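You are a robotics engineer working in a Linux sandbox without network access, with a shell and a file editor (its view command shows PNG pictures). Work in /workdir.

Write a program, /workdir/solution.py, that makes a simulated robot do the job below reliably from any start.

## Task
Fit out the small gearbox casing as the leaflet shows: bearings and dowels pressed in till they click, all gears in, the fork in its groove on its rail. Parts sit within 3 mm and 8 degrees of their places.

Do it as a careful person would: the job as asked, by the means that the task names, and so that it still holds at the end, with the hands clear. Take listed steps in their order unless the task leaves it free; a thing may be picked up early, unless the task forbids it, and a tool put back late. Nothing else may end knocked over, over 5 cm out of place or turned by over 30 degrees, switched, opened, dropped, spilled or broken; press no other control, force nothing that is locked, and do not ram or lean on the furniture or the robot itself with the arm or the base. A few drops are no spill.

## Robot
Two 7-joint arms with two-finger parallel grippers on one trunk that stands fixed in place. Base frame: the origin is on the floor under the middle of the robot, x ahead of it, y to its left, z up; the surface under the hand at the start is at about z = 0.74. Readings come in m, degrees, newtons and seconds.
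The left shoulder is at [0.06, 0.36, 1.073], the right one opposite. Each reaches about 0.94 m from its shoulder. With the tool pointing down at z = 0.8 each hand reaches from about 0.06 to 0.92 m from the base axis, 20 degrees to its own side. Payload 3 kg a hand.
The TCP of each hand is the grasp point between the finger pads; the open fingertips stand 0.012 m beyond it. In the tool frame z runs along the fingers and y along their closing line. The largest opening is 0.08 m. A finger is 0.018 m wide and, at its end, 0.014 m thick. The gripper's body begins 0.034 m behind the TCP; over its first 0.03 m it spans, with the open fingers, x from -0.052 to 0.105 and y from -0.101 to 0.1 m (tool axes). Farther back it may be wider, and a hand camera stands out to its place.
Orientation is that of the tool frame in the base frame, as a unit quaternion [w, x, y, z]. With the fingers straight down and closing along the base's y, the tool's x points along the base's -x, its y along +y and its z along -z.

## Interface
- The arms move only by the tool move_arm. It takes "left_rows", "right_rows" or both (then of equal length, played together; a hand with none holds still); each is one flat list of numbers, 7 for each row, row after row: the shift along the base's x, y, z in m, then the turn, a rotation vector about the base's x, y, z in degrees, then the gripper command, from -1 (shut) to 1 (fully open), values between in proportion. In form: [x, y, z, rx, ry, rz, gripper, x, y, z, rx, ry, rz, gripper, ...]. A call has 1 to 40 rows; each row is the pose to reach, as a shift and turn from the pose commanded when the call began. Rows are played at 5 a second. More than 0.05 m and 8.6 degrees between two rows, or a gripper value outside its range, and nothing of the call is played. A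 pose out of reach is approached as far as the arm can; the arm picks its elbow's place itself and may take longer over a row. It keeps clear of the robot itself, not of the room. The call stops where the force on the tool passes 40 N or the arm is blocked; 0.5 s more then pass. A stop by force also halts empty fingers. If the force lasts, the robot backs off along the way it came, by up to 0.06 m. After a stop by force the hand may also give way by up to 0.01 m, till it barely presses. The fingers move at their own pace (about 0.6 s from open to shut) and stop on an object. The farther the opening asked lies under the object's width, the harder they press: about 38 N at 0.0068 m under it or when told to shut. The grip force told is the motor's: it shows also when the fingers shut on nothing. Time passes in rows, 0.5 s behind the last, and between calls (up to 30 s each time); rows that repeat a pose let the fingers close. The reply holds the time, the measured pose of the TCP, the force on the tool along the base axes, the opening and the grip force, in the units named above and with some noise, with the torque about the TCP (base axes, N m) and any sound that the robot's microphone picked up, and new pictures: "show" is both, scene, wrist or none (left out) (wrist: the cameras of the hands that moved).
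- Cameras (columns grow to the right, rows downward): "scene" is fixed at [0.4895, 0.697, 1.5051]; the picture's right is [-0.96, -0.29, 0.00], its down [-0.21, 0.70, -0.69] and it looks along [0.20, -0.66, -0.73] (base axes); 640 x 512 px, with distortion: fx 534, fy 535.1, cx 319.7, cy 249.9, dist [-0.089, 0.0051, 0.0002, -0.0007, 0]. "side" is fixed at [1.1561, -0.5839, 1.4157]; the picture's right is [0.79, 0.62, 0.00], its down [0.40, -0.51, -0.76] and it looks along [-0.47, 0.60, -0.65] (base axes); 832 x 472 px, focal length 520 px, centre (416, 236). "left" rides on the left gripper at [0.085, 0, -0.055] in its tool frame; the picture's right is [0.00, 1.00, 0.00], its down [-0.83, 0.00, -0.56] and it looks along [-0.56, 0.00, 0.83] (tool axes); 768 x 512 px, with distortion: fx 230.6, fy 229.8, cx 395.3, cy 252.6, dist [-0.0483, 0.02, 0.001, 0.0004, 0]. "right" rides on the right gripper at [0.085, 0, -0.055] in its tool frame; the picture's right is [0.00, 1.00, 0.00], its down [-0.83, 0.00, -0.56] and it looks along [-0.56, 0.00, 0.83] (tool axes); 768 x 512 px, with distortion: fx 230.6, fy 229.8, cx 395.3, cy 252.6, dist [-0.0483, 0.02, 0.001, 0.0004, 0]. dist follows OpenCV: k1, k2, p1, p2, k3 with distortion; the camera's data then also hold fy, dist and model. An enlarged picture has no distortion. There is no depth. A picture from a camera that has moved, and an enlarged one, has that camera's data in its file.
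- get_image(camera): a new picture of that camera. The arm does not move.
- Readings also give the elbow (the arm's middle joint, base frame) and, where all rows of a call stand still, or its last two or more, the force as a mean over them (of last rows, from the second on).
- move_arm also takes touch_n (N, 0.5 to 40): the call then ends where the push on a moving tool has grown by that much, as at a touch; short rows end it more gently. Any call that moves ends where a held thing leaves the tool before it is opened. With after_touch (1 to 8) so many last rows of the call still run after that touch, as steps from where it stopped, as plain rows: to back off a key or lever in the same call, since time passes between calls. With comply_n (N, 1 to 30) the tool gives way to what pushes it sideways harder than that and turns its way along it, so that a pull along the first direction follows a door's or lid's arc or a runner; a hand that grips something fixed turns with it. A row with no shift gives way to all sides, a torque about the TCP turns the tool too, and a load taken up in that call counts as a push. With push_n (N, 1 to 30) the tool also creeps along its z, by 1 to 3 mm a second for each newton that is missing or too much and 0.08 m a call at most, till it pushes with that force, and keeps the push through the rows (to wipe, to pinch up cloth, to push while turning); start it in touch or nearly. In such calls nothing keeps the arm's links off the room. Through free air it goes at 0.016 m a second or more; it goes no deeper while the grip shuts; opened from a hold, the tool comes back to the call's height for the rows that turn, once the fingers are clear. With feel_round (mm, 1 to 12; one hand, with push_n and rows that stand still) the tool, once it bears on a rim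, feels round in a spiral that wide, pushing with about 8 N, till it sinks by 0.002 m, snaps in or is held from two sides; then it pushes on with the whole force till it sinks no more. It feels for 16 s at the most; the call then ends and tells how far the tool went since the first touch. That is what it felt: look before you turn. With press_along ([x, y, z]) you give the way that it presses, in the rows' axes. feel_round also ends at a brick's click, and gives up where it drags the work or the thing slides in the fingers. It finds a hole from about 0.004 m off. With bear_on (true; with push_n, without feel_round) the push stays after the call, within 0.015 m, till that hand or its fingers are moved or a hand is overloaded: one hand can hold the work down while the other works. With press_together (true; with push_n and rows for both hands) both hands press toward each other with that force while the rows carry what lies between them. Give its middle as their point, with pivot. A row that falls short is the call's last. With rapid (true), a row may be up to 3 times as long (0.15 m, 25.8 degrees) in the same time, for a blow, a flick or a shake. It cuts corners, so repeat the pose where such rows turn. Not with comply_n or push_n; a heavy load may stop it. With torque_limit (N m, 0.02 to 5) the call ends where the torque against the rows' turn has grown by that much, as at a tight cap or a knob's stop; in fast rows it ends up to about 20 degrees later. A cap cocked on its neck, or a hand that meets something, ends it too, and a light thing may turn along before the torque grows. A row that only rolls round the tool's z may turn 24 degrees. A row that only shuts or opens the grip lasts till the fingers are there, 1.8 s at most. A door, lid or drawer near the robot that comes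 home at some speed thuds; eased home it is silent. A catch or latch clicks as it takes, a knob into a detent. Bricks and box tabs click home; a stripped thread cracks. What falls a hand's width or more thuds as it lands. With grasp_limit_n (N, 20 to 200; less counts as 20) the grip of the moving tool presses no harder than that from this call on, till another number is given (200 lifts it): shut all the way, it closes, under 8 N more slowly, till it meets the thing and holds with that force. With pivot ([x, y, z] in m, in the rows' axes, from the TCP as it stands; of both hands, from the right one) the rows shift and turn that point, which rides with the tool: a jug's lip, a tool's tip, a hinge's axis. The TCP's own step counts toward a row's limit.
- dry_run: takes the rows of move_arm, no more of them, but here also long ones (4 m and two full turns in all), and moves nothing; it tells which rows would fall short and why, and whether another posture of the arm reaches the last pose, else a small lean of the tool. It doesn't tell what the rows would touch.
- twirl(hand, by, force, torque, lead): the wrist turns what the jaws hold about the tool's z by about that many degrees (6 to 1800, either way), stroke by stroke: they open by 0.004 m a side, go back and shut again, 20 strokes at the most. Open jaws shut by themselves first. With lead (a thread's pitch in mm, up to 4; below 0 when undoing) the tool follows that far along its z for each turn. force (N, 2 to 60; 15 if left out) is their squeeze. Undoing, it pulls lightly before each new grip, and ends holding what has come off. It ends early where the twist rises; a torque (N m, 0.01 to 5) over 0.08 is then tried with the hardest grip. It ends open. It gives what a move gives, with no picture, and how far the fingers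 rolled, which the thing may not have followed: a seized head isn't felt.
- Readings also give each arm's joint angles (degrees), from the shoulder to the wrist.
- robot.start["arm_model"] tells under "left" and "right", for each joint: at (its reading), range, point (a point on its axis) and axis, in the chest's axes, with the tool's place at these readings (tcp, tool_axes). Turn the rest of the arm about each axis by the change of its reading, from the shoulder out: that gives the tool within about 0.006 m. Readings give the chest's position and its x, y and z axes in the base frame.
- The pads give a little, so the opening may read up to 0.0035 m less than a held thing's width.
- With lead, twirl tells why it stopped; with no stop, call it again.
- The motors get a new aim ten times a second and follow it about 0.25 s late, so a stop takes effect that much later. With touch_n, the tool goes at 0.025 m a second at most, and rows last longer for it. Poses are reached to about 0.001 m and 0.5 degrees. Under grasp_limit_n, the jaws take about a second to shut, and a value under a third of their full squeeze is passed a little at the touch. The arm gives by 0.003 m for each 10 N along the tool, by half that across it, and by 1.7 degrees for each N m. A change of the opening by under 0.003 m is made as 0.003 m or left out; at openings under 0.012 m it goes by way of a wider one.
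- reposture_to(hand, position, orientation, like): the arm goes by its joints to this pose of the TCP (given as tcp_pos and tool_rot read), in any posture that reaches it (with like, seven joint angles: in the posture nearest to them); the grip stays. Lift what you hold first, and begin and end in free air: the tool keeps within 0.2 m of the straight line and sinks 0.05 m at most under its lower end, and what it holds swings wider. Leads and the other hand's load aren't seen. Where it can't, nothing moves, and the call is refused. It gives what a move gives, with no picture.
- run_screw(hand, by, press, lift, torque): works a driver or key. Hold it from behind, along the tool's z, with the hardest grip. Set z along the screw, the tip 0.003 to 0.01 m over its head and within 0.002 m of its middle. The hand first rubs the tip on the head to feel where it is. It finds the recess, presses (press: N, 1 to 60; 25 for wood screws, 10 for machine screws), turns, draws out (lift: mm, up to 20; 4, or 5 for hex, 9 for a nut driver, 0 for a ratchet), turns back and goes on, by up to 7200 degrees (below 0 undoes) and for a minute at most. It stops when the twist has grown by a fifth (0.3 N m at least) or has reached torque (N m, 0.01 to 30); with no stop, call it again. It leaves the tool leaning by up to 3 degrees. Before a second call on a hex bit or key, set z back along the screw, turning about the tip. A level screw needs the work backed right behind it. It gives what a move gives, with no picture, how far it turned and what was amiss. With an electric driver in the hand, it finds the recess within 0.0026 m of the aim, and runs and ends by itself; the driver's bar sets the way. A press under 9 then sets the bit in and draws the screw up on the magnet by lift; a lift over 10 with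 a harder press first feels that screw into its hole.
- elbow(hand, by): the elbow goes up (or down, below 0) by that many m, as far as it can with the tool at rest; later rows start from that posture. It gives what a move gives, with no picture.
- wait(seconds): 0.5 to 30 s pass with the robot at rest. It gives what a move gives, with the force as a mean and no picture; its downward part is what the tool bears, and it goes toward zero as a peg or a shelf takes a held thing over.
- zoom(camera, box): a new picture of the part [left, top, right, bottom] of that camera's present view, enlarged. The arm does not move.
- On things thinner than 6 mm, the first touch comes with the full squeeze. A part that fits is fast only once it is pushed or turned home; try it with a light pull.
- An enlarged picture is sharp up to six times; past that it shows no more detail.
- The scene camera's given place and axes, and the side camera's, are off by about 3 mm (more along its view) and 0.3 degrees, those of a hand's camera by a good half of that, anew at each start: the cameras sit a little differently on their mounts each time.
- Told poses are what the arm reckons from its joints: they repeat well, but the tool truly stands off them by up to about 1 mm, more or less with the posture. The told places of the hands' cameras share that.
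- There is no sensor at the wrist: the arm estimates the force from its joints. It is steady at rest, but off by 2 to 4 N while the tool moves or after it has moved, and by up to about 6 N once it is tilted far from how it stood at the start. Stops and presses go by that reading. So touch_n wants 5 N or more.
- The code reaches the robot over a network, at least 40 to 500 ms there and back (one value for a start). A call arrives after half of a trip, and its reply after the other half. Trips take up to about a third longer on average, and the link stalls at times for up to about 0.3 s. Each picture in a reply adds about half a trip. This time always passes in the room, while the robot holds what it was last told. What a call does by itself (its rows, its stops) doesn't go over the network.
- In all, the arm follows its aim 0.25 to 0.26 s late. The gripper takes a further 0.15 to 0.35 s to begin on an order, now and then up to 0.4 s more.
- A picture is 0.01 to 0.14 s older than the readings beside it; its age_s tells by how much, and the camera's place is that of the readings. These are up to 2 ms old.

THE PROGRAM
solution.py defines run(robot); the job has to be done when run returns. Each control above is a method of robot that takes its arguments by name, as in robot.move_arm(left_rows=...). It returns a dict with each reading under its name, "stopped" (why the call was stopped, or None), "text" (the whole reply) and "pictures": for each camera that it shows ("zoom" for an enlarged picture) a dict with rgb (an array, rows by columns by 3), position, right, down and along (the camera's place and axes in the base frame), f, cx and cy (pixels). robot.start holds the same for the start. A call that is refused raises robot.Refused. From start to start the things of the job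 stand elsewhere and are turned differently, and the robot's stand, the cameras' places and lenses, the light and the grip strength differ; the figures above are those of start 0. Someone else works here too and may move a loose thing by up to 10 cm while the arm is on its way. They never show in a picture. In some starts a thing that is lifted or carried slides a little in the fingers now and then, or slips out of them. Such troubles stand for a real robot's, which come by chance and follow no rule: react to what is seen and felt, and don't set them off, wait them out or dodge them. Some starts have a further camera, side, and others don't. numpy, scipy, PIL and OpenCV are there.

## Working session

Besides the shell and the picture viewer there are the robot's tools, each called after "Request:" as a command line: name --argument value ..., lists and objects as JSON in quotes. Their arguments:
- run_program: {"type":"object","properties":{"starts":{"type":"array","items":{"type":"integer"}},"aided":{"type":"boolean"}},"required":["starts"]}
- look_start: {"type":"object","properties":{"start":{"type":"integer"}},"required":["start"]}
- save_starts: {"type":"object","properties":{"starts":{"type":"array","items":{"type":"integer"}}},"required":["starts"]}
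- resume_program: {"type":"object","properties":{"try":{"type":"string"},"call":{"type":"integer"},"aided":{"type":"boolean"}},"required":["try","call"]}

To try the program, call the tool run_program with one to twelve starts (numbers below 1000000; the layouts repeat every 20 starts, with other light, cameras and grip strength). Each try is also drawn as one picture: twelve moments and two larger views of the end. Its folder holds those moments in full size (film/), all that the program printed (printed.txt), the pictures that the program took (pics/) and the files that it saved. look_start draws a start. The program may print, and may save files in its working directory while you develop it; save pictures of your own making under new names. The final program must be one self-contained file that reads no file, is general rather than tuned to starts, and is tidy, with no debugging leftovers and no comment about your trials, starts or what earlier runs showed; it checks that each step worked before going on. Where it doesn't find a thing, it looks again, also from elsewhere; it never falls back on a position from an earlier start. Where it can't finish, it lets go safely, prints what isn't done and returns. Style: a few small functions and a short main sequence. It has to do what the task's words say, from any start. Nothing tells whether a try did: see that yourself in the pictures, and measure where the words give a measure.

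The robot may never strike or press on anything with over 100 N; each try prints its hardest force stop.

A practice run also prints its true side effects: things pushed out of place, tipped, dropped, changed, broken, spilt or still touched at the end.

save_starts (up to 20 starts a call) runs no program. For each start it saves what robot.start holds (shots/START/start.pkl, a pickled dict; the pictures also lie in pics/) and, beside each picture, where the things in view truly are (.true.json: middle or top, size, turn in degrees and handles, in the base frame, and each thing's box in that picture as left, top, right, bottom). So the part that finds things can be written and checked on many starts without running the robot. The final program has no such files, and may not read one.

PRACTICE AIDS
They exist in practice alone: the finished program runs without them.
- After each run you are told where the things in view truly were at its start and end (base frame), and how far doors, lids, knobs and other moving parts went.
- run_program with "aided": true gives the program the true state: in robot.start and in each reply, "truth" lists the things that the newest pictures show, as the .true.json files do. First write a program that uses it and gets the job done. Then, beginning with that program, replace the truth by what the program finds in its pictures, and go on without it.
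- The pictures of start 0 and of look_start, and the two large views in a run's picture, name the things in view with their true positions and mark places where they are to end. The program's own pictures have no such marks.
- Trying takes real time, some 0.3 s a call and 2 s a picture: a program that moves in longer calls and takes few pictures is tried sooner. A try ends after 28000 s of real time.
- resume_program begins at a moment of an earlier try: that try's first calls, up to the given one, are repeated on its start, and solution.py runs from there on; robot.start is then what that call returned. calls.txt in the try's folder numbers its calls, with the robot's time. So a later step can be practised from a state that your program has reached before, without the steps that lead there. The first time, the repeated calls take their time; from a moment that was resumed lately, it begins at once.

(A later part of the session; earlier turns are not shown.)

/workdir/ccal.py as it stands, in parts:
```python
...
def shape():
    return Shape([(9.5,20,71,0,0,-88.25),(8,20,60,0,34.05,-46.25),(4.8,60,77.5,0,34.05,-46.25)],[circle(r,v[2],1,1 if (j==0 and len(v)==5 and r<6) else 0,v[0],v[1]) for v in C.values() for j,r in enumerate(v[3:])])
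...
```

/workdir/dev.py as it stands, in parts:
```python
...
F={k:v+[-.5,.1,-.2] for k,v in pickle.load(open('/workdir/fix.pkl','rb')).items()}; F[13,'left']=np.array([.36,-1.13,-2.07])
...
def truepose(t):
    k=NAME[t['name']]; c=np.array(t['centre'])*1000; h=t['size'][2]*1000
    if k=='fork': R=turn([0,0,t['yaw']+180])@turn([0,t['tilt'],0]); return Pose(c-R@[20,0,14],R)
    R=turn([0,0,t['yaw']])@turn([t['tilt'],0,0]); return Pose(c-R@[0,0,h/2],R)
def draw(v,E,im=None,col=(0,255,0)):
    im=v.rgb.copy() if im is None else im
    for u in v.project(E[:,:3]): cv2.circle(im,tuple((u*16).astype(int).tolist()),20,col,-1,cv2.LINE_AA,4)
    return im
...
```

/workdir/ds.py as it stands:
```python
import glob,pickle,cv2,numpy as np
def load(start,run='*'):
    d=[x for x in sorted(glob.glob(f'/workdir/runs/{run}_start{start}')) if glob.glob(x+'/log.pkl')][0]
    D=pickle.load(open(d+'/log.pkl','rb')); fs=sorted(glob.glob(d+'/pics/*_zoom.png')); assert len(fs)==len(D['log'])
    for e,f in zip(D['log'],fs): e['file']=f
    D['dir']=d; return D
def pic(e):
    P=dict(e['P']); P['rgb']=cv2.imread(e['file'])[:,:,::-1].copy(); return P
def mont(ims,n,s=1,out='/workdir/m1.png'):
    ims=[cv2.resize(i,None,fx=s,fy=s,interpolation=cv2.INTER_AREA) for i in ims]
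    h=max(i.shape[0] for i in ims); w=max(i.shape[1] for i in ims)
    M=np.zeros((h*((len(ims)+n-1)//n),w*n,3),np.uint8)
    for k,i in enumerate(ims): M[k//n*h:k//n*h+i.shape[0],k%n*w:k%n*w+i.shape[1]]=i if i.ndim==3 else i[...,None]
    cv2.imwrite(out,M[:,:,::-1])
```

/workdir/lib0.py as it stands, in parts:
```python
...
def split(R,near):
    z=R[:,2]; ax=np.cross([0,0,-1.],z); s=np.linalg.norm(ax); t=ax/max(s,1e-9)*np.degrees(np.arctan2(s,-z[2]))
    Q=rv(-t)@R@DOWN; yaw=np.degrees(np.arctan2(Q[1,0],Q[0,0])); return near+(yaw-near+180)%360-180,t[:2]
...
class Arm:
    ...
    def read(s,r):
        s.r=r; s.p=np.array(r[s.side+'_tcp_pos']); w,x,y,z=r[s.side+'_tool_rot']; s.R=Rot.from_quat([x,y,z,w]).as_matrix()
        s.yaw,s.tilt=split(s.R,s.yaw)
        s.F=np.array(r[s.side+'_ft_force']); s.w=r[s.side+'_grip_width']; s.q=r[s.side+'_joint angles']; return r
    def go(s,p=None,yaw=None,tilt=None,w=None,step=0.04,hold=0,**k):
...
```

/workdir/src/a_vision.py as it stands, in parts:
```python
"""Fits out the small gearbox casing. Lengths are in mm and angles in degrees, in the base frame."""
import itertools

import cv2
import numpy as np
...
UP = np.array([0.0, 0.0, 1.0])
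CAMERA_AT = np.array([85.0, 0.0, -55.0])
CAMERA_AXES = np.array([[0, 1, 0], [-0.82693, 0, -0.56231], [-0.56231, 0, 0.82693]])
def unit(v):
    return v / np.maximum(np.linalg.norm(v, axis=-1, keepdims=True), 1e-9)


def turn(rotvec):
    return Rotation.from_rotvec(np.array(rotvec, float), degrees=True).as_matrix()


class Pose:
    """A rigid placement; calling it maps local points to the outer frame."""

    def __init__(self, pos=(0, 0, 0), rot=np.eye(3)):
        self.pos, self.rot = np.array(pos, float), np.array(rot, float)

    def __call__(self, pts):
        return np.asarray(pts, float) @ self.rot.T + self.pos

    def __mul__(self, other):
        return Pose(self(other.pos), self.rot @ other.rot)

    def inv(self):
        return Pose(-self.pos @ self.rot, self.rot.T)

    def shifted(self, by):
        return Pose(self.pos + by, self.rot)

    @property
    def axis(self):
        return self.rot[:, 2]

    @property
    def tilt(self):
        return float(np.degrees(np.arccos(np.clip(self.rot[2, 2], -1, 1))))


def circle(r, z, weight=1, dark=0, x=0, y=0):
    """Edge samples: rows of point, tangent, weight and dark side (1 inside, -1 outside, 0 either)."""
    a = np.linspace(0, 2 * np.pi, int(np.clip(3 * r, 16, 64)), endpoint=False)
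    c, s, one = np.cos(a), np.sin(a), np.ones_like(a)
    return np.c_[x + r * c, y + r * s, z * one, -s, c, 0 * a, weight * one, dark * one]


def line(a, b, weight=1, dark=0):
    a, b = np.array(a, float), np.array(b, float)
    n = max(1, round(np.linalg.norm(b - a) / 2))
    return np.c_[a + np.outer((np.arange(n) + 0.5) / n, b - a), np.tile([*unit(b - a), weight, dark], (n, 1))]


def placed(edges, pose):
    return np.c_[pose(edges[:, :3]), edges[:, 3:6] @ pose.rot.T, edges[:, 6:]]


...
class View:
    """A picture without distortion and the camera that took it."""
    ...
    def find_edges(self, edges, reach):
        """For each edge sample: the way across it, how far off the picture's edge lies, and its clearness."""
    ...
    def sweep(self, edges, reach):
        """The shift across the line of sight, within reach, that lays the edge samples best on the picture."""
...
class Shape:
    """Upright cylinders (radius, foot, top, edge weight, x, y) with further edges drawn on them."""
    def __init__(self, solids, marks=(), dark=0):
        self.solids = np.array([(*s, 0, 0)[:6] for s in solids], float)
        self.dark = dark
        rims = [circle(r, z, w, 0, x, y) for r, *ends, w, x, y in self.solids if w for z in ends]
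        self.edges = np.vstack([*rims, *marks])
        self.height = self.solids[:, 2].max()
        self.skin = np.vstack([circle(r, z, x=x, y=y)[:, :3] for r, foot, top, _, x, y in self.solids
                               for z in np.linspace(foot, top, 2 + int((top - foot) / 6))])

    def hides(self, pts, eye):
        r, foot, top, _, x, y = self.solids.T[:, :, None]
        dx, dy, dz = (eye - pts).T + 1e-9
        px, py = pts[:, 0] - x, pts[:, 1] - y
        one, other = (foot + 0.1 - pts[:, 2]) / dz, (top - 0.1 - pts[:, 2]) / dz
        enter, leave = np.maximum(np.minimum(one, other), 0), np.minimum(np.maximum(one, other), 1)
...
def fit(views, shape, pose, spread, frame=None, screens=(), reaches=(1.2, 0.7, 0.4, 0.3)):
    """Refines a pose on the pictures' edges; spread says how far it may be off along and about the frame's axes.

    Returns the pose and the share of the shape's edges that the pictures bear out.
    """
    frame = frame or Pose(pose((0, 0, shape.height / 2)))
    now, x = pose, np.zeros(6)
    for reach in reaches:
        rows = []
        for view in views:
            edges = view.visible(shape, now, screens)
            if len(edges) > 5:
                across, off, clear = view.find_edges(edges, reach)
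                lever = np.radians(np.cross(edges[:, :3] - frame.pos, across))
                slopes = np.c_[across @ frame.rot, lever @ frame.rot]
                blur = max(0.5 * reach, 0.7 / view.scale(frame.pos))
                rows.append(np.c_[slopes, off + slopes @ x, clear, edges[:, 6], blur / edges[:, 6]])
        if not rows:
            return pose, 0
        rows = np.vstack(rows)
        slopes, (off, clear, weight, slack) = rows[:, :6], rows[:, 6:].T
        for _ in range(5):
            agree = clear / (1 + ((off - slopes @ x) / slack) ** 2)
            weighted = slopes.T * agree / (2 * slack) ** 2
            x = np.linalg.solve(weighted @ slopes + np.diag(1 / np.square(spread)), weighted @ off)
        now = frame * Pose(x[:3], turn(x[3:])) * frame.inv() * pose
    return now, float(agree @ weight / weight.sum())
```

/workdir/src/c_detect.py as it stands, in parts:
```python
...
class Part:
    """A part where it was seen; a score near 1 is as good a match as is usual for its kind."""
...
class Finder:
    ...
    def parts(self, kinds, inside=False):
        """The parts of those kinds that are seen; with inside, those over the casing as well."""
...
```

View /workdir/m1.png

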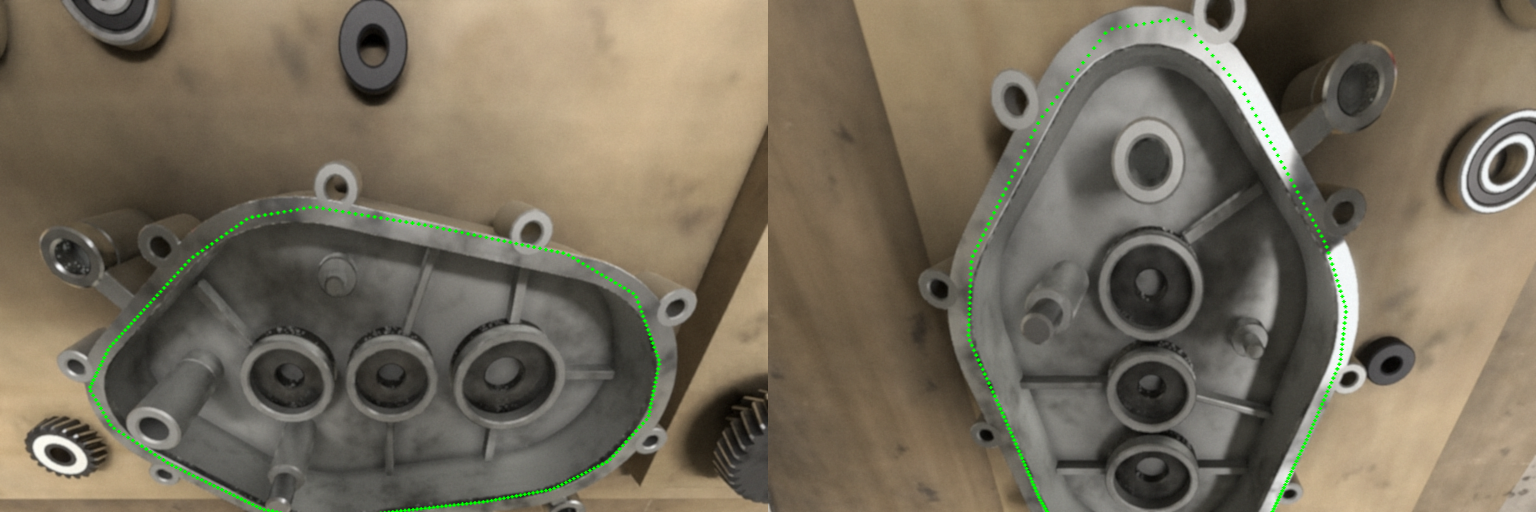

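```bash
cd /workdir; python - <<'E'
import re
p='src/a_vision.py'; s=open(p).read()
s=s.replace("import itertools\n\nimport cv2","import functools\nfrom typing import NamedTuple\n\nimport cv2")
s=s.replace("""                               for z in np.linspace(foot, top, 2 + int((top - foot) / 6))])
""","""                               for z in np.linspace(foot, top, 2 + int((top - foot) / 6))])

    def cloud(self, step):
        \"\"\"Points all over the surface, about a step apart.\"\"\"
        return np.vstack([(x, y, 0) + disc(r, z, step, filled=z in (foot, top)) for r, foot, top, _, x, y in self.solids
                          for z in spaced(foot, top, step)])
""")
s=s.replace('''def placed(edges, pose):''','''def spaced(first, last, step):
    return np.linspace(first, last, 1 + int(np.ceil(abs(last - first) / step)))


def disc(radius, z, step, filled):
    return np.array([(r * np.cos(a), r * np.sin(a), z) for r in (spaced(0, radius, step) if filled else [radius])
                     for a in spaced(0, 2 * np.pi, step / max(r, 0.1))])


def placed(edges, pose):''')
s=s.replace('''class Pose:
''','''class Trouble(Exception):
    """A step has not worked out."""


class Pose:
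''')
s=s.replace('''    @property
    def axis(self):''','''    def raised(self, by):
        return self.shifted(by * UP)

    def angle_to(self, other):
        return float(np.degrees(Rotation.from_matrix(self.rot.T @ other.rot).magnitude()))

    @property
    def yaw(self):
        return float(np.degrees(np.arctan2(self.rot[1, 0], self.rot[0, 0])))

    @property
    def axis(self):''')
open(p,'w').write(s)
E
cat > src/b_models.py <<'E'


class Fork(Shape):
    """The selector fork: a hub, and a two-pronged plate that points along x."""

    HALF = [(8.5, 6.2), (23.5, 11), (34.5, 20), (50, 20), (50, 15.5), (46.5, 13.3), (37, 13.3), (28.5, 6), (28.5, 0)]
    UNDER, OVER = 12.6, 17.6

    def __init__(self):
        plate = [(r, self.UNDER, self.OVER, 0, x, k * y) for r, x, y in
                 ((6, 14, 0), (7.5, 21, 0), (3, 29, 11), (3, 35, 15.5), (3, 41, 16.6), (3, 47, 17)) for k in (1, -1)]
        corners = self.HALF + [(x, -y) for x, y in self.HALF[-2::-1]]
        self.rim = np.vstack([line((*a, 0), (*b, 0)) for a, b in zip(corners, corners[1:])])
        super().__init__([(10.35, 0.85, 27.1, 1)] + plate,
                         [circle(6.2, 28.1), circle(5.3, 27, dark=1), placed(self.rim, Pose(self.OVER * UP))])

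    def outline(self, eye):
        facing = (np.cross(UP, self.rim[:, 3:6]) * (eye - self.rim[:, :3])).sum(1) > 0
        under = placed(self.rim[facing], Pose(self.UNDER * UP))
        return np.vstack([super().outline(eye), under[~self.hides(under[:, :3], eye)]])


class Kind:
    """A kind of part.

    Its colour shows at the core's rings (radius, height, x). A good fit from afar reaches the usual quality. It can
    rest at the tilts given. It is gripped with the TCP at that height on its axis, where it has that width.
    """

    def __init__(self, name, shape, colour, core, usual, tilts, grip, width, two_way=False):
        self.name, self.shape, self.colour, self.usual, self.tilts = name, shape, colour, usual, tilts
        self.grip, self.width, self.two_way = grip, width, two_way
        self.core = np.vstack([circle(r, z, x=x)[::3, :3] for r, z, x in [(*c, 0)[:3] for c in core]])
        self.rim = shape.skin[np.hypot(*shape.skin[:, :2].T).argmax()]
        self.cloud = shape.cloud(1.5)


BIG_BEARING = Kind(
    'red bearing',
    Shape([(19.96, 0.8, 11, 0.6)], [circle(16.5, 11.1), circle(12, 11.25), circle(8.5, 11.25), circle(19.2, 12, 0.6)]),
    'red', core=[(14.2, 11.2)], usual=0.62, tilts=(0, 22, 45), grip=17.5, width=40, two_way=True)
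SMALL_BEARING = Kind(
    'small bearing',
    Shape([(15.95, 0.7, 9, 0.6)],
          [circle(13, 9.05, dark=1), circle(9, 9.25, dark=-1), circle(6, 9.25), circle(15.2, 10.05, 0.6)]),
    'grey', core=[(11, 9.2)], usual=0.6, tilts=(0, 22, 45), grip=16.5, width=32, two_way=True)
MAGNET = Kind(
    'ring magnet', Shape([(10.93, 0.8, 9.25, 1)], [circle(4.4, 9.25)], dark=1),
    'grey', core=[(8, 10)], usual=0.64, tilts=(0, 30), grip=14.5, width=22, two_way=True)
REVERSE_GEAR = Kind(
    'reverse gear', Shape([(17, 0, 12, 0.3)], [circle(13, 12, dark=-1), circle(7.9, 12, dark=1), circle(5.3, 12)]),
    'grey', core=[(10.5, 12)], usual=0.68, tilts=(0, 22, 45), grip=14.5, width=33.5, two_way=True)
WHEEL = Kind(
    'final drive wheel',
    Shape([(8.1, 0, 19, 1), (11.5, 19, 22.5, 1), (39.3, 23.8, 37.9, 0.3), (12.95, 38.6, 47.2, 1),
           (9.03, 48.5, 70.5, 0.7)], [circle(8.15, 72, 0.7)]),
    'grey', core=[(20, 37), (34, 37)], usual=0.53, tilts=(0, 18, 38), grip=66, width=18)
LAYSHAFT = Kind(
    'layshaft',
    Shape([(5.6, 0, 19, 1), (7.5, 19, 22, 0), (13, 22.5, 39, 0.3), (29.3, 42.5, 53.1, 0.3), (6.97, 53.8, 74.4, 1)],
          [circle(6.15, 75.7)]),
    'grey', core=[(13, 52), (24, 52)], usual=0.51, tilts=(0, 20, 60), grip=70, width=14)
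DRIVE_SHAFT = Kind(
    'drive shaft',
    Shape([(5.6, 0, 19, 1), (8.5, 19, 39, 1), (16.9, 39, 53.9, 0.3), (9, 54, 59, 0), (17.95, 59.5, 62.9, 1),
           (12.5, 63, 72, 0.5), (17.95, 71.9, 75.1, 1), (7.47, 76.5, 100.5, 0.7)], [circle(6.65, 101.8, 0.7)]),
    'grey', core=[(12, 74), (3, 62), (3, 90)], usual=0.44, tilts=(0, 86), grip=93, width=15)
FORK = Kind(
    'selector fork', Fork(),
    'bronze', core=[(7, 26), (5, 16, 20), (1, 16, 26)], usual=0.55, tilts=(0, 18, 34), grip=24, width=21)
RAIL = Kind(
    'selector rail', Shape([(5, 1, 88.9, 1)], [circle(3.9, 0), circle(3.9, 90.4)]),
    'grey', core=[(2, 89)], usual=0.5, tilts=(0,), grip=86, width=10, two_way=True)
DOWEL = Kind(
    'dowel', Shape([(4.9, 0.95, 21.05, 1)], [circle(3.9, 0), circle(3.9, 22)], dark=1),
    'grey', core=[(2, 6), (2, 16)], usual=0.55, tilts=(0, 90), grip=18, width=10, two_way=True)

# The casing's frame lies on the table under the middle bearing seat, with y toward the big seat.
TABLE_Z = 740.0
BIG_SEAT, MIDDLE_SEAT, THIRD_SEAT = (0, 51.9), (0, -0.05), (0, -46.15)
RAIL_BOSS, POST, PIN = (0, -88.2), (34.03, -46.2), (-42.95, -22.1)
NEAR_BOSS, FAR_BOSS = (-55.95, -104.15), (62.15, 85.7)
LUGS = [(-75.8, -17.8), (-64, 42.35), (-40.3, 97.55), (17.15, 110.4), (69.6, 8.3), (71.4, -52.3), (36, -102.05),
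        (-17.4, -119.2), (-59.4, -74.75)]
WALL = [(-71, -25), (-66, 10), (-58, 55), (-45, 82), (-20, 100), (5, 105), (28, 96), (45, 75), (53, 45), (60, 0),
        (66, -35), (58, -62), (30, -98), (10, -116), (-8, -118), (-25, -104), (-56, -66), (-68, -45)]
RINGS = [(BIG_SEAT, 20.25), (MIDDLE_SEAT, 16.27), (THIRD_SEAT, 16.27)]
CASING = Shape(
    [(9.5, 12, 71.3, 0, *RAIL_BOSS), (8, 12, 60.4, 0, *POST), (4.8, 60, 78, 0, *POST), (3.6, 28, 40, 0, *PIN)]
    + [(9.5, 12, 55.2, 0, *at) for at in (NEAR_BOSS, FAR_BOSS)] + [(6.5, 12, 55.5, 0, *at) for at in LUGS]
    + [(r + 4, 20, 36, 0, *at) for at, r in RINGS],
    [circle(r, z, weight, dark, *at) for places, z, outer, inner in (
        (LUGS, 55.65, 6.55, 3.1), ([NEAR_BOSS, FAR_BOSS], 55.3, 9.45, 5.33), ([RAIL_BOSS], 71.35, 9.5, 5.25))
     for at in places for r, weight, dark in ((outer, 0.7, 0), (inner, 1, 1))]
    + [circle(r + more, 36.2, weight, 0, *at) for at, r in RINGS for more, weight in ((0, 0.8), (4.05, 0.5))]
    + [circle(4.05, 78.6, 1, 0, *POST), circle(2.9, 40.25, 1, 0, *PIN)])
# The board and what is fixed on it: x and y limits, and the height of the top.
FIXTURES = [(-165, 95, -325, 315, 12), (-135, 65, 135, 305, 33), (-140, -50, -295, -255, 20),
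            (50.5, 59.5, -284.5, -275.5, 26)]


class Seat(NamedTuple):
    """A place for a part in the casing's frame: the height of its foot when home and when it first enters."""

    name: str
    kind: Kind
    at: tuple
    foot: float
    mouth: float
    pressed: bool = False

    @property
    def pose(self):
        return Pose((*self.at, self.foot), turn(90 * UP))


JOB = [Seat('red bearing', BIG_BEARING, BIG_SEAT, 28, 36.2, pressed=True),
       Seat('middle bearing', SMALL_BEARING, MIDDLE_SEAT, 30, 36.2, pressed=True),
       Seat('third bearing', SMALL_BEARING, THIRD_SEAT, 30, 36.2, pressed=True),
       Seat('ring magnet', MAGNET, PIN, 28, 40.2),
       Seat('final drive wheel', WHEEL, BIG_SEAT, 21.5, 40),
       Seat('layshaft', LAYSHAFT, MIDDLE_SEAT, 21.5, 40),
       Seat('reverse gear', REVERSE_GEAR, POST, 60.6, 78.6),
       Seat('drive shaft', DRIVE_SHAFT, THIRD_SEAT, 21.5, 40),
       Seat('selector fork', FORK, RAIL_BOSS, 71.8, 79),
       Seat('selector rail', RAIL, RAIL_BOSS, 40, 100),
       Seat('far dowel', DOWEL, FAR_BOSS, 44, 55.3, pressed=True),
       Seat('near dowel', DOWEL, NEAR_BOSS, 44, 55.3, pressed=True)]
# Holes where a part can be stood to take it anew.
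STANDS = [Seat('near boss', DOWEL, NEAR_BOSS, 44.7, 55.3), Seat('wheel hole', WHEEL, (-90, 250), 13.5, 33),
          Seat('rail hole', RAIL, (-95, 160), 12, 33)]
STANDS += [Seat('shaft hole', kind, at, 13.5, 33) for kind in (LAYSHAFT, DRIVE_SHAFT) for at in ((15, 170), (25, 260))]


def in_casing(pts, margin=0):
    """Which of these points of the casing's frame lie within its wall, seen from above."""
    corners = np.array(WALL, float)
    sides = unit(np.roll(corners, -1, 0) - corners)
    offsets = pts[..., None, :2] - corners
    return (sides[:, 0] * offsets[..., 1] - sides[:, 1] * offsets[..., 0] < margin).all(-1)


def ground(casing, pts):
    """The height of what is fixed under these points."""
    local = casing.inv()(pts)
    x, y = local[..., 0], local[..., 1]
    height = 20.0 * in_casing(local)
    for x0, x1, y0, y1, top in FIXTURES:
        height = np.maximum(height, top * ((x0 <= x) & (x <= x1) & (y0 <= y) & (y <= y1)))
    return casing.pos[2] + height


@functools.cache
def hand_points(opening):
    """Points on the hand, in the tool frame: pads, fingers, body, the box on it, camera, its bracket and wrist."""
    half = opening / 2
    boxes = [(-9, 9, half, half + 14.5, -6, 12, 3), (-11, 11, half + 1, half + 26, -34, -6, 5),
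             (-23, 23, 0, 101, -110, -34, 10), (-52, -23, 0, 35, -110, -42, 10), (60, 105, 0, 25, -90, -47, 10),
             (23, 60, 0, 20, -110, -60, 10), (-48, 48, 0, 40, -260, -80, 16)]
    pts = []
    for x0, x1, y0, y1, z0, z1, step in boxes:
        box = np.stack(np.meshgrid(spaced(x0, x1, step), spaced(y0, y1, step), spaced(z0, z1, step)), -1).reshape(-1, 3)
        pts.append(box[((box == (x0, y1, z1)) | (box == (x1, y0 or y1, z1))).any(1)])
    return np.vstack(pts + [p * (1, -1, 1) for p in pts])


def finger_screens(opening):
    """The fingers as a shape that hides things from the hand's camera."""
    return Shape([(r, top, tip, 0, x, k * (opening / 2 + out)) for k in (1, -1) for r, out, top, tip, x in
                  [(4.5, out, -6, 11, x) for out in (4, 10.5) for x in (-5, 5)] + [(13, 13, -40, -6, 0)]], [circle(1, 0)])
E
cat > src/d_arm.py <<'E'


DOWN = np.diag([-1.0, 1, -1])
ZOOM_WIDE, ZOOM_FINGERS = (175, 28, 615, 321), (245, 250, 545, 450)
# Edges of a fully open finger's pad, in the tool frame, and their dark sides.
PAD_EDGES = [((9.25, 49.75, 8.08), (9.34, 49.71, -4.33), -1), ((8.12, 48.39, -5.24), (-7.31, 48.32, -5.29), -1),
             ((-8.4, 47.31, -4.92), (-8.06, 40.38, -4.88), -1), ((9.2, 47.74, 10.41), (9.13, 39.44, 10.21), 1)]


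def tool_rot(coords):
    """The tool's axes from the last three of: x, y, z, lean about x and y, and yaw."""
    coords = np.asarray(coords, float)
    return turn(coords[..., 3:] * (1, 1, 0)) @ turn(coords[..., 5:] * UP) @ DOWN


class Arm:
    """One arm: its readings, motions, camera, and how comfortably it reaches a pose."""

    def __init__(self, robot, side):
        self.robot, self.side, self.sign = robot, side, 1 if side == 'left' else -1
        model = robot.start['arm_model'][side]
        chest = Pose(1000 * np.array(robot.start['chest position']), np.transpose(robot.start['chest axes']))
        self.joints = list(zip(np.array(model['axis']) @ chest.rot.T, chest(1000 * np.array(model['point']))))
        self.zero, self.limits = np.array(model['at']), np.array(model['range']).T
        self.limits[0, 3] += 30
        self.home = chest * Pose(1000 * np.array(model['tcp']), np.transpose(model['tool_axes']))
        self.shoulder = self.joints[0][1]
        self.rest = Pose(self.shoulder + (300, 100 * self.sign, -50), DOWN)
        self.lens = robot.get_image(camera=side)['pictures'][side]
        self.eye_fix, self.opening, self.clicked = np.zeros(3), 80.0, False
        self.read(robot.start)

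    def read(self, reply):
        w, x, y, z = reply[self.side + '_tool_rot']
        self.pose = Pose(1000 * np.array(reply[self.side + '_tcp_pos']), Rotation.from_quat((x, y, z, w)).as_matrix())
        self.width = 1000 * reply[self.side + '_grip_width']
        self.clicked |= any(sound in reply['text'].partition('heard:')[2] for sound in ('snap', 'click'))
        self.reply = reply  #D

    def coords(self, pose):
        """Position, lean and yaw of a tool pose, with the yaw counted within the wrist's range."""
        across = np.cross(-UP, pose.axis)
        lean = unit(across) * np.degrees(np.arctan2(np.linalg.norm(across), -pose.axis[2]))
        yaw = Pose(rot=turn(-lean) @ pose.rot @ DOWN).yaw
        middle = self.middle_yaw(pose.pos)
        return np.array([*pose.pos, *lean[:2], middle + (yaw - middle + 180) % 360 - 180])

    def middle_yaw(self, pos):
        out = pos - self.shoulder
        return np.degrees(np.arctan2(out[..., 1], out[..., 0])) - 45 * self.sign

    def forward(self, angles):
        """The TCP, the tool's axes and the Jacobian for each row of joint angles."""
        rot, pos, axes, points = np.tile(np.eye(3), (len(angles), 1, 1)), np.zeros(3), [], []
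        for (axis, point), angle in zip(self.joints, (angles - self.zero).T):
            axes.append(rot @ axis)
            points.append(rot @ point + pos)
            rot = rot @ turn(np.outer(angle, axis))
            pos = points[-1] - rot @ point
        tcp = rot @ self.home.pos + pos
        return tcp, rot @ self.home.rot, np.dstack([np.cross(axes, tcp - points) / 300, axes]).transpose(1, 2, 0)

    def strain(self, poses):
        """For each pose: 0 where the joints keep well off their limits, rising to far over 1 out of reach."""
        home, goals = self.coords(self.home), np.array([self.coords(p) for p in poses])
        (low, high), angles = self.limits, np.tile(self.zero, (len(goals), 1))
        for share in np.minimum(np.arange(1, 21) / 12, 1):
            aims = home + share * (goals - home)
            tcp, rot, jacobian = self.forward(angles)
            error = np.c_[(aims[:, :3] - tcp) / 300, Rotation.from_matrix(tool_rot(aims) @ rot.swapaxes(1, 2)).as_rotvec()]
            relax = 0.1 * (np.exp((low - angles) / 15) - np.exp((angles - high) / 15))[..., None]
            inverse = jacobian.swapaxes(1, 2) @ np.linalg.inv(jacobian @ jacobian.swapaxes(1, 2) + 0.002 * np.eye(6))
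            step = relax + inverse @ (error[..., None] - jacobian @ relax)
            angles = np.clip(angles + np.degrees(step[..., 0]), low, high)
        self.angles = angles  #D
        room = np.minimum(angles - low, high - angles).min(1)
        room = np.minimum(room, 170 - np.abs(goals[:, 5] - self.middle_yaw(goals[:, :3])))
        return 6 * np.clip(1 - room / 35, 0, 2) ** 3 + 300 * np.clip(np.linalg.norm(error, axis=1) - 0.005, 0, 1)

    def way(self, start, end, step):
        """The poses after start up to end, at most a step and 7 degrees apart."""
        first, change = self.coords(start), self.coords(end) - self.coords(start)
        count = int(np.ceil(max(np.linalg.norm(change[:3]) / step, np.linalg.norm(change[3:]) / 7, 1)))
        return [Pose(c[:3], tool_rot(c)) for c in first + np.outer(np.arange(1, count + 1) / count, change)]

    def play(self, poses, **options):
        """Plays one row for each pose; tells whether it ran to the end."""
        rows = [[*(p.pos - self.pose.pos) / 1000, *Rotation.from_matrix(p.rot @ self.pose.rot.T).as_rotvec(degrees=True),
                 np.clip(self.opening / 40 - 1, -1, 1)] for p in poses]
        reply = self.robot.move_arm(**{self.side + '_rows': np.ravel(rows).tolist()}, **options)
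        self.read(reply)
        log_play(self, poses, options)  #D
        return not reply['stopped']

    def move(self, *stops, step=40, **options):
        """Goes through these poses and comes to rest; tells whether nothing stopped it."""
        poses = [p for start, end in zip((self.pose, *stops), stops) for p in self.way(start, end, step)] + [stops[-1]]
        return all(self.play(poses[i:i + 18], **options) for i in range(0, len(poses), 18))

    def at(self, pose, slack):
        return np.linalg.norm(pose.pos - self.pose.pos) < slack and self.pose.angle_to(pose) < slack

    def settle(self, pose):
        """Goes to a pose nearby and takes out what error is left."""
        for _ in range(3):
            if not self.at(pose, 0.15) and not self.move(pose, step=10):
                raise Trouble('the hand was stopped')

    def lower(self, pose, step=2):
        """Goes slowly till it is there or meets something; tells whether it got there."""
        for _ in range(4):
            before = self.pose
            if self.move(pose, step=step, touch_n=12) or self.at(before, 1):
                break
        return self.at(pose, 1.5)

    def set_opening(self, opening):
        self.opening = opening
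        self.play([self.pose] * 2)

    def picture(self, box):
        return View(self.robot.zoom(camera=self.side, box=[float(v) for v in box])['pictures']['zoom'], self.eye_fix)

    def look(self, pts, margin=8):
        """An enlarged picture that takes in these points."""
        seen = (self.pose.inv()(pts) - CAMERA_AT) @ CAMERA_AXES.T
        depth = np.maximum(seen[:, 2:], 10)
        uv = (self.lens['cx'], self.lens['cy']) + self.lens['f'] * seen[:, :2] / depth
        pad, size = self.lens['f'] * margin / depth.mean(), np.array(self.lens['rgb'].shape[1::-1])
        half = np.array([1.5, 1]) * np.clip(((np.ptp(uv, axis=0) / 2 + pad) / (1.5, 1)).max(), 43, 170)
        middle = np.clip((uv.min(0) + uv.max(0)) / 2, half, size - half)
        return self.picture((*(middle - half), *(middle + half)))

    def calibrate(self):
        """Finds how the camera sits from where it sees the open fingers; tells whether it saw them well."""
        self.eye_fix = np.zeros(3)
        view = self.picture(ZOOM_FINGERS)
        pads = [placed(np.vstack([line(np.multiply(a, (1, k, 1)), np.multiply(b, (1, k, 1)), 1, k * dark, step=1.2)
                                  for a, b, dark in PAD_EDGES]), view.tool) for k in (1, -1)]
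        sights = [unit(pad[:, :3].mean(0) - view.eye) for pad in pads]
        shift = np.linalg.lstsq(np.vstack([np.eye(3) - np.outer(s, s) for s in sights]),
                                np.hstack([view.sweep(pad, 6) for pad in pads]), rcond=None)[0]
        for reach in (0.6, 0.4, 0.3, 0.3):
            across, off, clear = view.find_edges(placed(np.vstack(pads), Pose(shift)), reach)
            weight = clear / (1 + (2 * off / reach) ** 2)
            shift += np.linalg.lstsq(across * weight[:, None], off * weight, rcond=None)[0]
        self.eye_fix = -shift @ view.tool.rot
        note('calib', self.side, self.eye_fix, [w.mean() for w in np.split(weight, 2)])  #D
        return min(w.mean() for w in np.split(weight, 2)) > 0.4
E
python - <<'E'
p='/workdir/src/a_vision.py'; s=open(p).read()
s=s.replace("def line(a, b, weight=1, dark=0):","def line(a, b, weight=1, dark=0, step=2):").replace("round(np.linalg.norm(b - a) / 2))","round(np.linalg.norm(b - a) / step))")
open(p,'w').write(s)
E
cat > tarm.py <<'E'
exec(open('/workdir/dev.py').read())
import time
def note(*a): print(*[np.round(x,2) if not isinstance(x,str) else x for x in a])
class R:
    def __init__(s,n): s.start=pickle.load(open(f'shots/{n}/start.pkl','rb'))
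    def get_image(s,camera): return {'pictures':{camera:pickle.load(open('shots/0/start.pkl','rb'))['pictures'][camera]}}
    def zoom(s,**k): return {'pictures':{'zoom':s.P}}
if __name__=='__main__':
  for s in S:
    r=R(s); A={k:Arm(r,k) for k in('left','right')}; L=ds.load(s)['log']
    for e in L:
        if e['tag']=='fingers': r.P=ds.pic(e); print(s,F[s,e['side']].round(2),end=' '); A[e['side']].calibrate()
  for side in A:
    E_=[e for e in L if e['side']==side and e['tag'] in('near','casing')]; P=[View(ds.pic(e)).tool for e in E_]
    t=time.time(); st=A[side].strain(P); print(time.time()-t)
    for e,p,q,x in list(zip(E_,P,A[side].angles,st))[::2]: print(p.pos.round(),np.round(e['q']),q.round(),x.round(2))
E
sed -i 's/KIND={/KINDS=list({s.kind:0 for s in JOB}); KIND={/' dev.py; python tarm.py
```

```text
0 [1.3  1.15 0.43] calib left [2.17 0.87 0.55] [0.52 0.5 ]
0 [0.61 1.44 0.51] calib right [1.63 1.33 0.88] [0.76 0.79]
0 [0.61 1.44 0.51] calib right [1.6  1.34 0.91] [0.74 0.62]
0 [1.3  1.15 0.43] calib left [2.3  1.01 0.78] [0.64 0.3 ]
4 [-0.78 -1.53  1.24] calib left [ 0.17 -1.67  1.65] [0.8  0.85]
4 [-1.22  0.14  1.64] calib right [-0.22  0.03  2.03] [0.83 0.83]
4 [-1.22  0.14  1.64] calib right [-0.23  0.04  2.04] [0.69 0.69]
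4 [-0.78 -1.53  1.24] calib left [ 0.21 -1.64  1.64] [0.67 0.67]
9 [-2.56  0.14  1.52] calib left [-1.52  0.03  1.9 ] [0.58 0.75]
9 [-1.88  0.5   3.23] calib right [-0.85  0.39  3.63] [0.73 0.76]
9 [-1.88  0.5   3.23] calib right [-0.87  0.41  3.64] [0.61 0.6 ]
9 [-2.56  0.14  1.52] calib left [-1.57  0.04  1.92] [0.64 0.63]
15 [-0.38 -0.18  0.43] calib left [ 0.62 -0.3   0.81] [0.72 0.73]
15 [-3.17 -0.47  2.89] calib right [-2.16 -0.56  3.29] [0.77 0.78]
15 [-3.17 -0.47  2.89] calib right [-2.17 -0.56  3.3 ] [0.78 0.66]
15 [-0.38 -0.18  0.43] calib left [ 0.62 -0.29  0.82] [0.61 0.58]
1 [ 0.53 -1.21 -2.58] calib left [ 1.49 -1.32 -2.2 ] [0.82 0.83]
1 [-0.2   0.53  0.58] calib right [0.82 0.43 1.  ] [0.82 0.86]
1 [-0.2   0.53  0.58] calib right [0.79 0.44 0.98] [0.69 0.68]
1 [ 0.53 -1.21 -2.58] calib left [ 1.53 -1.32 -2.19] [0.7  0.71]
5 [ 0.57 -2.3  -0.6 ] calib left [ 1.52 -2.45 -0.23] [0.74 0.64]
5 [ 1.34  1.19 -1.9 ] calib right [ 2.32  1.09 -1.51] [0.82 0.81]
5 [ 1.34  1.19 -1.9 ] calib right [ 2.32  1.1  -1.5 ] [0.76 0.67]
5 [ 0.57 -2.3  -0.6 ] calib left [ 1.58 -2.41 -0.2 ] [0.73 0.46]
7 [-1.1   0.16 -1.67] calib left [-0.06  0.06 -1.31] [0.7  0.73]
7 [ 1.86 -0.57 -6.5 ] calib right [ 2.84 -0.67 -6.12] [0.78 0.85]
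7 [ 1.86 -0.57 -6.5 ] calib right [ 2.85 -0.67 -6.12] [0.78 0.71]
7 [-1.1   0.16 -1.67] calib left [-0.1   0.04 -1.3 ] [0.61 0.62]
8 [-1.33 -0.64 -1.76] calib left [-0.33 -0.73 -1.38] [0.64 0.74]
8 [ 0.9  -0.52 -2.03] calib right [ 1.93 -0.63 -1.66] [0.77 0.78]
8 [ 0.9  -0.52 -2.03] calib right [ 1.89 -0.61 -1.64] [0.76 0.58]
8 [-1.33 -0.64 -1.76] calib left [-0.35 -0.73 -1.37] [0.64 0.64]
11 [-1.75  1.08 -1.21] calib left [-0.75  0.93 -0.93] [0.73 0.4 ]
11 [-0.22 -0.95 -0.61] calib right [ 0.79 -1.06 -0.23] [0.84 0.33]
11 [-0.22 -0.95 -0.61] calib right [ 0.82 -0.94 -0.05] [0.49 0.46]
11 [-1.75  1.08 -1.21] calib left [-0.75  0.99 -0.81] [0.64 0.5 ]
13 [ 0.36 -1.13 -2.07] calib left [ 1.35 -1.23 -1.67] [0.82 0.84]
13 [ 0.02 -0.86  0.61] calib right [ 1.03 -0.96  1.01] [0.76 0.77]
13 [ 0.02 -0.86  0.61] calib right [ 1.02 -0.95  1.01] [0.75 0.63]
13 [ 0.36 -1.13 -2.07] calib left [ 1.35 -1.22 -1.65] [0.63 0.68]
16 [-2.17  0.26  1.28] calib left [-1.17  0.15  1.7 ] [0.86 0.84]
16 [-0.33  1.47  1.72] calib right [0.67 1.37 2.11] [0.83 0.84]
16 [-0.33  1.47  1.72] calib right [0.66 1.37 2.13] [0.79 0.68]
16 [-2.17  0.26  1.28] calib left [-1.18  0.16  1.68] [0.75 0.73]
17 [ 0.39 -1.32 -0.36] calib left [ 1.37 -1.44  0.06] [0.81 0.82]
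17 [-2.77  0.78  2.32] calib right [-1.7   0.68  2.73] [0.71 0.8 ]
17 [-2.77  0.78  2.32] calib right [-1.79  0.7   2.72] [0.76 0.56]
17 [ 0.39 -1.32 -0.36] calib left [ 1.39 -1.42  0.05] [0.78 0.73]
18 [ 0.65 -1.13 -0.06] calib left [ 1.63 -1.24  0.36] [0.83 0.82]
18 [-0.18  0.34 -2.2 ] calib right [ 0.83  0.25 -1.81] [0.81 0.81]
18 [-0.18  0.34 -2.2 ] calib right [ 0.82  0.25 -1.8 ] [0.71 0.7 ]
18 [ 0.65 -1.13 -0.06] calib left [ 1.65 -1.22  0.35] [0.64 0.74]
0.016932964324951172
[707. 426. 873.] [ -5.  32.  -1. 104.   1.  44.  -7.] [ -3.  32.  -3. 104.   2.  44.  -7.] 0.0
[698. 335. 905.] [  1.  27.   2. 107.  -1.  46.   3.] [  2.  27.   0. 107.  -0.  46.   2.] 0.0
[689. 244. 880.] [  8.  29.   3. 107.  -2.  43.  11.] [  7.  29.   3. 107.  -2.  43.  12.] 0.0
[580. 234. 893.] [  6.  14.   7. 130.  -3.  36.  16.] [  9.  14.   5. 130.  -2.  36.  15.] 0.0
[535. 105. 841.] [ 17.  21.  11. 129.  -7.  30.  33.] [ 17.  21.  10. 129.  -7.  30.  33.] 0.0
[675.  70. 880.] [15. 36. 12. 96. -9. 49. 31.] [18. 36.  9. 96. -7. 49. 29.] 0.0
[674.  69. 880.] [ -10.   45.   43.   94.  -36.   55. -134.] [   9.   37.   19.   96.  -15.   49. -146.] 0.0
0.010474205017089844
[ 635. -299.  841.] [ 13.  26.  -7. 121.   6.  33.   2.] [  6.  25.   0. 121.   0.  33.   6.] 0.0
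[ 738. -278.  839.] [11. 40. -4. 96.  4. 44.  5.] [ 6. 40.  1. 95. -1. 44.  7.] 0.0
[ 688. -161.  840.] [ 19.  36.  -1. 102.   1.  42.  17.] [ 15.  36.   3. 102.  -3.  42.  20.] 0.0
[ 551. -120.  840.] [ 19.  22.   6. 128.  -4.  31.  29.] [ 20.  22.   6. 128.  -4.  31.  29.] 0.0
[ 605. -119.  840.] [ 15.  28.   9. 117.  -8.  35.  29.] [ 19.  28.   5. 117.  -4.  35.  27.] 0.0
[ 707. -108.  840.] [14. 42.  9. 92. -8. 46. 26.] [18. 42.  4. 93. -4. 46. 23.] 0.0
[541. -53. 840.] [ 17.  26.  15. 123. -12.  33.  41.] [ 25.  25.   8. 123.  -6.  33.  37.] 0.0
[675.  71. 881.] [ 24.  50.  15.  73. -13.  59.  41.] [30. 49.  7. 73. -6. 58. 38.] 0.0
[675.  70. 880.] [   8.   58.   42.   71.  -39.   65. -128.] [  16.   53.   28.   72.  -25.   61. -133.] 0.0
```

```bash
cd /workdir; python - <<'E'
p='src/d_arm.py'; s=open(p).read()
a=s.index("PAD_EDGES = "); b=s.index("\n\n\ndef tool_rot")
s=s[:a]+"""PAD_EDGES = [((8.25, 49.75, 7.68), (8.34, 49.71, -4.73), -1), ((7.12, 48.39, -5.64), (-8.31, 48.32, -5.69), -1),
             ((-9.4, 47.31, -5.32), (-9.06, 40.38, -5.28), -1), ((8.2, 47.74, 10.01), (8.13, 39.44, 9.81), 1)]"""+s[b:]
s=s.replace("np.split(weight, 2)) > 0.4","np.split(weight, 2)) > 0.45")
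open(p,'w').write(s)
E
cat > src/e_plan.py <<'E'


class Relief:
    """The height of everything on the bench, on a millimetre grid in the casing's frame."""

    CORNER, SIZE = np.array([-450, -800]), (900, 1600)
    LEAFLET = (150, 110, -350, 220, 0.73, 265)  # its foot's x (likely, nearest), y limits, lean and height

    def __init__(self, casing, parts, target=None):
        self.frame = casing.inv()
        bare = np.zeros(self.SIZE, np.float32)
        for x0, x1, y0, y1, top in FIXTURES:
            (i0, j0), (i1, j1) = self.cells((x0, y0)), self.cells((x1, y1))
            bare[i0:i1 + 1, j0:j1 + 1] = top
        wall = [self.cells(WALL)[:, ::-1].astype(np.int32)]
        cv2.polylines(cv2.fillPoly(bare, wall, 27), wall, True, 55.7, 9)
        for r, _, top, _, x, y in sorted(CASING.solids.tolist(), key=lambda solid: solid[2]):
            cv2.circle(bare, self.cells((x, y))[::-1].tolist(), round(r), top, -1)
        others = self.with_parts(bare, [part for part in parts if part is not target])
        likely, nearest = self.LEAFLET[:2]
        self.maps = {1: self.widened(self.with_parts(others, [target] if target else []), 1, likely),
                     3: self.widened(others, 3, nearest), 8: self.widened(others, 8, nearest)}

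    def cells(self, pts):
        return np.clip(np.rint(np.asarray(pts)[..., :2] - self.CORNER).astype(int), 0, np.subtract(self.SIZE, 1))

    def with_parts(self, heights, parts):
        heights = heights.copy()
        for part in parts:
            pts = (self.frame * part.pose)(part.kind.cloud)
            np.maximum.at(heights, tuple(self.cells(pts).T), pts[:, 2])
        return heights

    def widened(self, heights, margin, leaflet_foot):
        heights = cv2.dilate(heights, cv2.getStructuringElement(cv2.MORPH_ELLIPSE, (2 * margin + 1,) * 2))
        y0, y1, lean, top = self.LEAFLET[2:]
        slope = np.minimum((np.arange(self.SIZE[0]) + self.CORNER[0] - leaflet_foot) / lean, top)
        band = heights[:, y0 - self.CORNER[1]:y1 - self.CORNER[1]]
        np.maximum(band, slope[:, None], out=band)
        return heights

    def gap(self, pose, pts, margin):
        """How far these points, placed at that pose, stand above what lies within the margin around them."""
        pts = (self.frame * pose)(pts)
        return float((pts[:, 2] - self.maps[margin][tuple(self.cells(pts).T)]).min())

    def crowding(self, tool, opening):
        """A cost that grows as the hand comes near things beside it."""
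        return sum(weight * np.clip(-self.gap(tool, hand_points(opening), margin) / 4, 0, 1)
                   for margin, weight in ((3, 1.2), (8, 0.4)))


TIP_GAP, FINGER_PLAY, FORK_RUN = 0.7, 6, 28


class Plan(NamedTuple):
    """How a part gets to a seat: the tool's poses at the pick and with the part home, and how far short it lets go."""

    cost: float
    arm: Arm
    pick: Pose
    place: Pose
    short: float
    seat: Seat


def grips(part):
    """Part poses and tool poses that pinch the part across its axis, with the tool's pitch against that axis."""
    kind, poses = part.kind, [part.pose]
    if kind is not FORK and part.pose.tilt > 3:
        poses = [Pose(part.pose.pos, turn(np.degrees(np.arctan2(*part.pose.axis[1::-1])) * UP) @ turn((0, part.pose.tilt, 0)))]
    if kind.two_way:
        poses.append(poses[0] * Pose(kind.shape.height * UP, turn((180, 0, 0))))
    for pose in poses:
        pitches = [p for p in range(-85, 86, 5) if abs(p) < max(pose.tilt + 5, 21) and (p % 10 == 0 or abs(p) > 50)]
        for pitch in pitches:
            for spin in range(0, 360, 15):
                tool = pose * Pose(kind.grip * UP, turn(spin * UP) @ turn((0, pitch, 0)) @ DOWN)
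                if tool.tilt > 139 and abs(tool.rot[2, 1]) < 0.25:
                    yield pose, tool, pitch


def contact(kind, hold):
    """The length of the part's side that the pads bear on when they hold it so."""
    x, _, z = hold(np.outer(np.arange(1, kind.shape.height - 1, 0.5), UP)).T
    return 0.5 * np.count_nonzero((np.abs(x) < 8) & (z > -5) & (z < 10.5))


def picks(arms, relief, part):
    """The best pick for each arm and each way of holding the part: cost, arm, tool pose and the part in the tool."""
    kind, opening, options = part.kind, part.kind.width + FINGER_PLAY, []
    for pose, tool, pitch in grips(part):
        tool = tool.raised(max(0, TIP_GAP - relief.gap(tool, hand_points(opening), 1)))
        hold = tool.inv() * pose
        if contact(kind, hold) >= 2.5:
            cost = 4 / contact(kind, hold) + relief.crowding(tool, opening) + 0.4 * ((180 - tool.tilt) / 20) ** 2
            options.append((cost + 10 * tool.rot[2, 1] ** 2, tool, hold, len(options) if kind is FORK else pitch))
    best = {}
    for arm in arms if options else ():
        for (cost, tool, hold, way), strain in zip(options, arm.strain([o[1] for o in options])):
            cost += strain + tool.angle_to(arm.pose) / 400
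            if cost < best.get((arm, way), (8,))[0]:
                best[arm, way] = cost, arm, tool, hold
    return sorted(best.values(), key=lambda pick: pick[0])


def places(relief, home, seat, hold):
    """Ways to bring a part held so to its seat: cost, tool pose with the part home, and how far short it must stop."""
    opening = seat.kind.width + FINGER_PLAY
    for spin in [0] if seat.kind is FORK else range(0, 360, 15):
        tool = home * Pose(rot=turn(spin * UP)) * hold.inv()
        short = max(0.5, TIP_GAP - relief.gap(tool, hand_points(opening), 1))
        if short < seat.mouth - seat.foot - 2.5:
            cost = short / 15 + relief.crowding(tool.raised(short), opening) + 0.6 * ((180 - tool.tilt) / 45) ** 2
            yield cost, tool, short


def plans(arms, relief, casing, part, seats):
    """All workable ways to take the part to one of these seats."""
    options = [Plan(cost + more, arm, pick, place, short, seat) for cost, arm, pick, hold in picks(arms, relief, part)
               for seat in seats for more, place, short in places(relief, casing * seat.pose, seat, hold)]
    for arm in arms:
        own = [plan for plan in options if plan.arm is arm]
        for plan, strain in zip(own, arm.strain([plan.place for plan in own]) if own else ()):
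            if strain < 6:
                yield plan._replace(cost=plan.cost + strain + plan.pick.angle_to(plan.place) / 800)
E
cat > tplan.py <<'E'
from tarm import *
exec(open('src/e_plan.py').read())
import json
def layout(i):
    th={}
    for f in glob.glob(f'shots/{i}/pics/*.true.json'):
        for t in json.load(open(f))['things']: th[(t['name'],tuple(t['centre']))]=t
    b=[t for t in th.values() if t['name']=='casing parts board'][0]['centre']
    casing=Pose([b[0]*1000+35,b[1]*1000+5,740]); parts=[]
    for t in th.values():
        if t['name'] in NAME and abs(t['centre'][1]-b[1])<.65:
            p=Part(KIND[NAME[t['name']]],truepose(t))
            if all(np.linalg.norm(p.middle-o.middle)>8 for o in parts): parts.append(p)
    return casing,parts
def desc(p): return '%.1f %s pick(y%.0f t%.0f) place(y%.0f t%.0f) short %.1f %s'%(p.cost,p.arm.side[0],p.arm.coords(p.pick)[5],180-p.pick.tilt,p.arm.coords(p.place)[5],180-p.place.tilt,p.short,p.seat.name if p.seat in STANDS else '')
if __name__=='__main__':
  for i in map(int,sys.argv[1:]):
    r=R(i); A=[Arm(r,k) for k in('left','right')]; casing,parts=layout(i); fitted=[]; t=time.time(); print('start',i,casing.pos)
    for seat in JOB:
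        part=[p for p in parts if p.kind is seat.kind][0]
        rel=Relief(casing,parts+fitted,part)
        P=sorted(plans(A,rel,casing,part,[seat]),key=lambda p:p.cost); Q=[]
        if not P or P[0].cost>2.5: Q=sorted(plans(A,rel,casing,part,[s for s in STANDS if s.kind is seat.kind and seat.name!='near dowel']),key=lambda p:p.cost)
        if len(sys.argv)<4 or not P or P[0].cost>1.7: print('  ',seat.name,'t%.0f'%part.pose.tilt,desc(P[0]) if P else 'NONE','|',desc(Q[0]) if Q else '')
        parts.remove(part); fitted.append(Part(seat.kind,casing*seat.pose))
    print('   time %.1f'%(time.time()-t))
E
python tplan.py 0 14
```

```text
start 0 [725.   5. 740.]
   red bearing t0 2.2 l pick(y40 t0) place(y45 t0) short 4.9  | 
   middle bearing t0 NONE | 
   third bearing t0 NONE | 
   ring magnet t0 1.9 r pick(y3 t10) place(y-0 t10) short 6.1  | 
   final drive wheel t38 0.7 l pick(y-12 t8) place(y-15 t30) short 0.5  | 
   layshaft t0 0.3 l pick(y0 t0) place(y-0 t0) short 0.5  | 
   reverse gear t0 0.7 r pick(y0 t0) place(y-30 t0) short 0.5  | 
   drive shaft t0 0.4 l pick(y0 t10) place(y-0 t10) short 0.5  | 
   selector fork t18 0.7 r pick(y-33 t8) place(y90 t10) short 0.5  | 
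   selector rail t0 0.5 r pick(y0 t10) place(y-0 t10) short 0.5  | 
   far dowel t90 NONE | 3.0 r pick(y33 t10) place(y-75 t80) short 4.6 near boss
   near dowel t90 3.2 r pick(y73 t10) place(y-75 t80) short 5.3  | 
   time 4.3
start 14 [625. -45. 740.]
   red bearing t0 2.4 r pick(y30 t0) place(y30 t0) short 4.9  | 
   middle bearing t0 NONE | 
   third bearing t0 NONE | 
   ring magnet t0 1.9 l pick(y7 t10) place(y-0 t10) short 6.1  | 
   final drive wheel t0 0.3 l pick(y-3 t0) place(y0 t0) short 0.5  | 
   layshaft t0 0.3 l pick(y0 t0) place(y0 t0) short 0.5  | 
   reverse gear t0 0.7 r pick(y-5 t0) place(y-30 t0) short 0.5  | 
   drive shaft t86 2.6 l pick(y-150 t16) place(y-150 t70) short 0.5  | 2.3 l pick(y30 t16) place(y-60 t70) short 0.5 shaft hole
   selector fork t18 0.9 r pick(y65 t9) place(y-75 t10) short 0.5  | 
   selector rail t0 0.4 l pick(y0 t0) place(y-0 t0) short 0.5  | 
   far dowel t90 4.5 r pick(y16 t30) place(y135 t60) short 8.2  | 2.9 r pick(y16 t10) place(y-75 t80) short 4.6 near boss
   near dowel t90 3.1 r pick(y55 t10) place(y-75 t80) short 5.3  | 
   time 5.0
```

```bash
cd /workdir; python - <<'E'
from tarm import *
e=[e for e in ds.load(4)['log'] if e['tag']=='fingers'][1]
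v=View(ds.pic(e),F[4,e['side']]); im=v.rgb.copy()
E_=np.vstack([line((9,-40-o,z),(9,-40-o,z+.1),step=.1) for o in range(0,31,5) for z in range(-35,11,5)]+[line((9,-54.5,-6),(9,-54.5,12),step=.5),line((9,-66,-34),(9,-66,-6),step=.5)])
im=draw(v,placed(E_,v.tool)); ds.mont([im[:,:400]],1,2)
E
```

```text
(no output)
```

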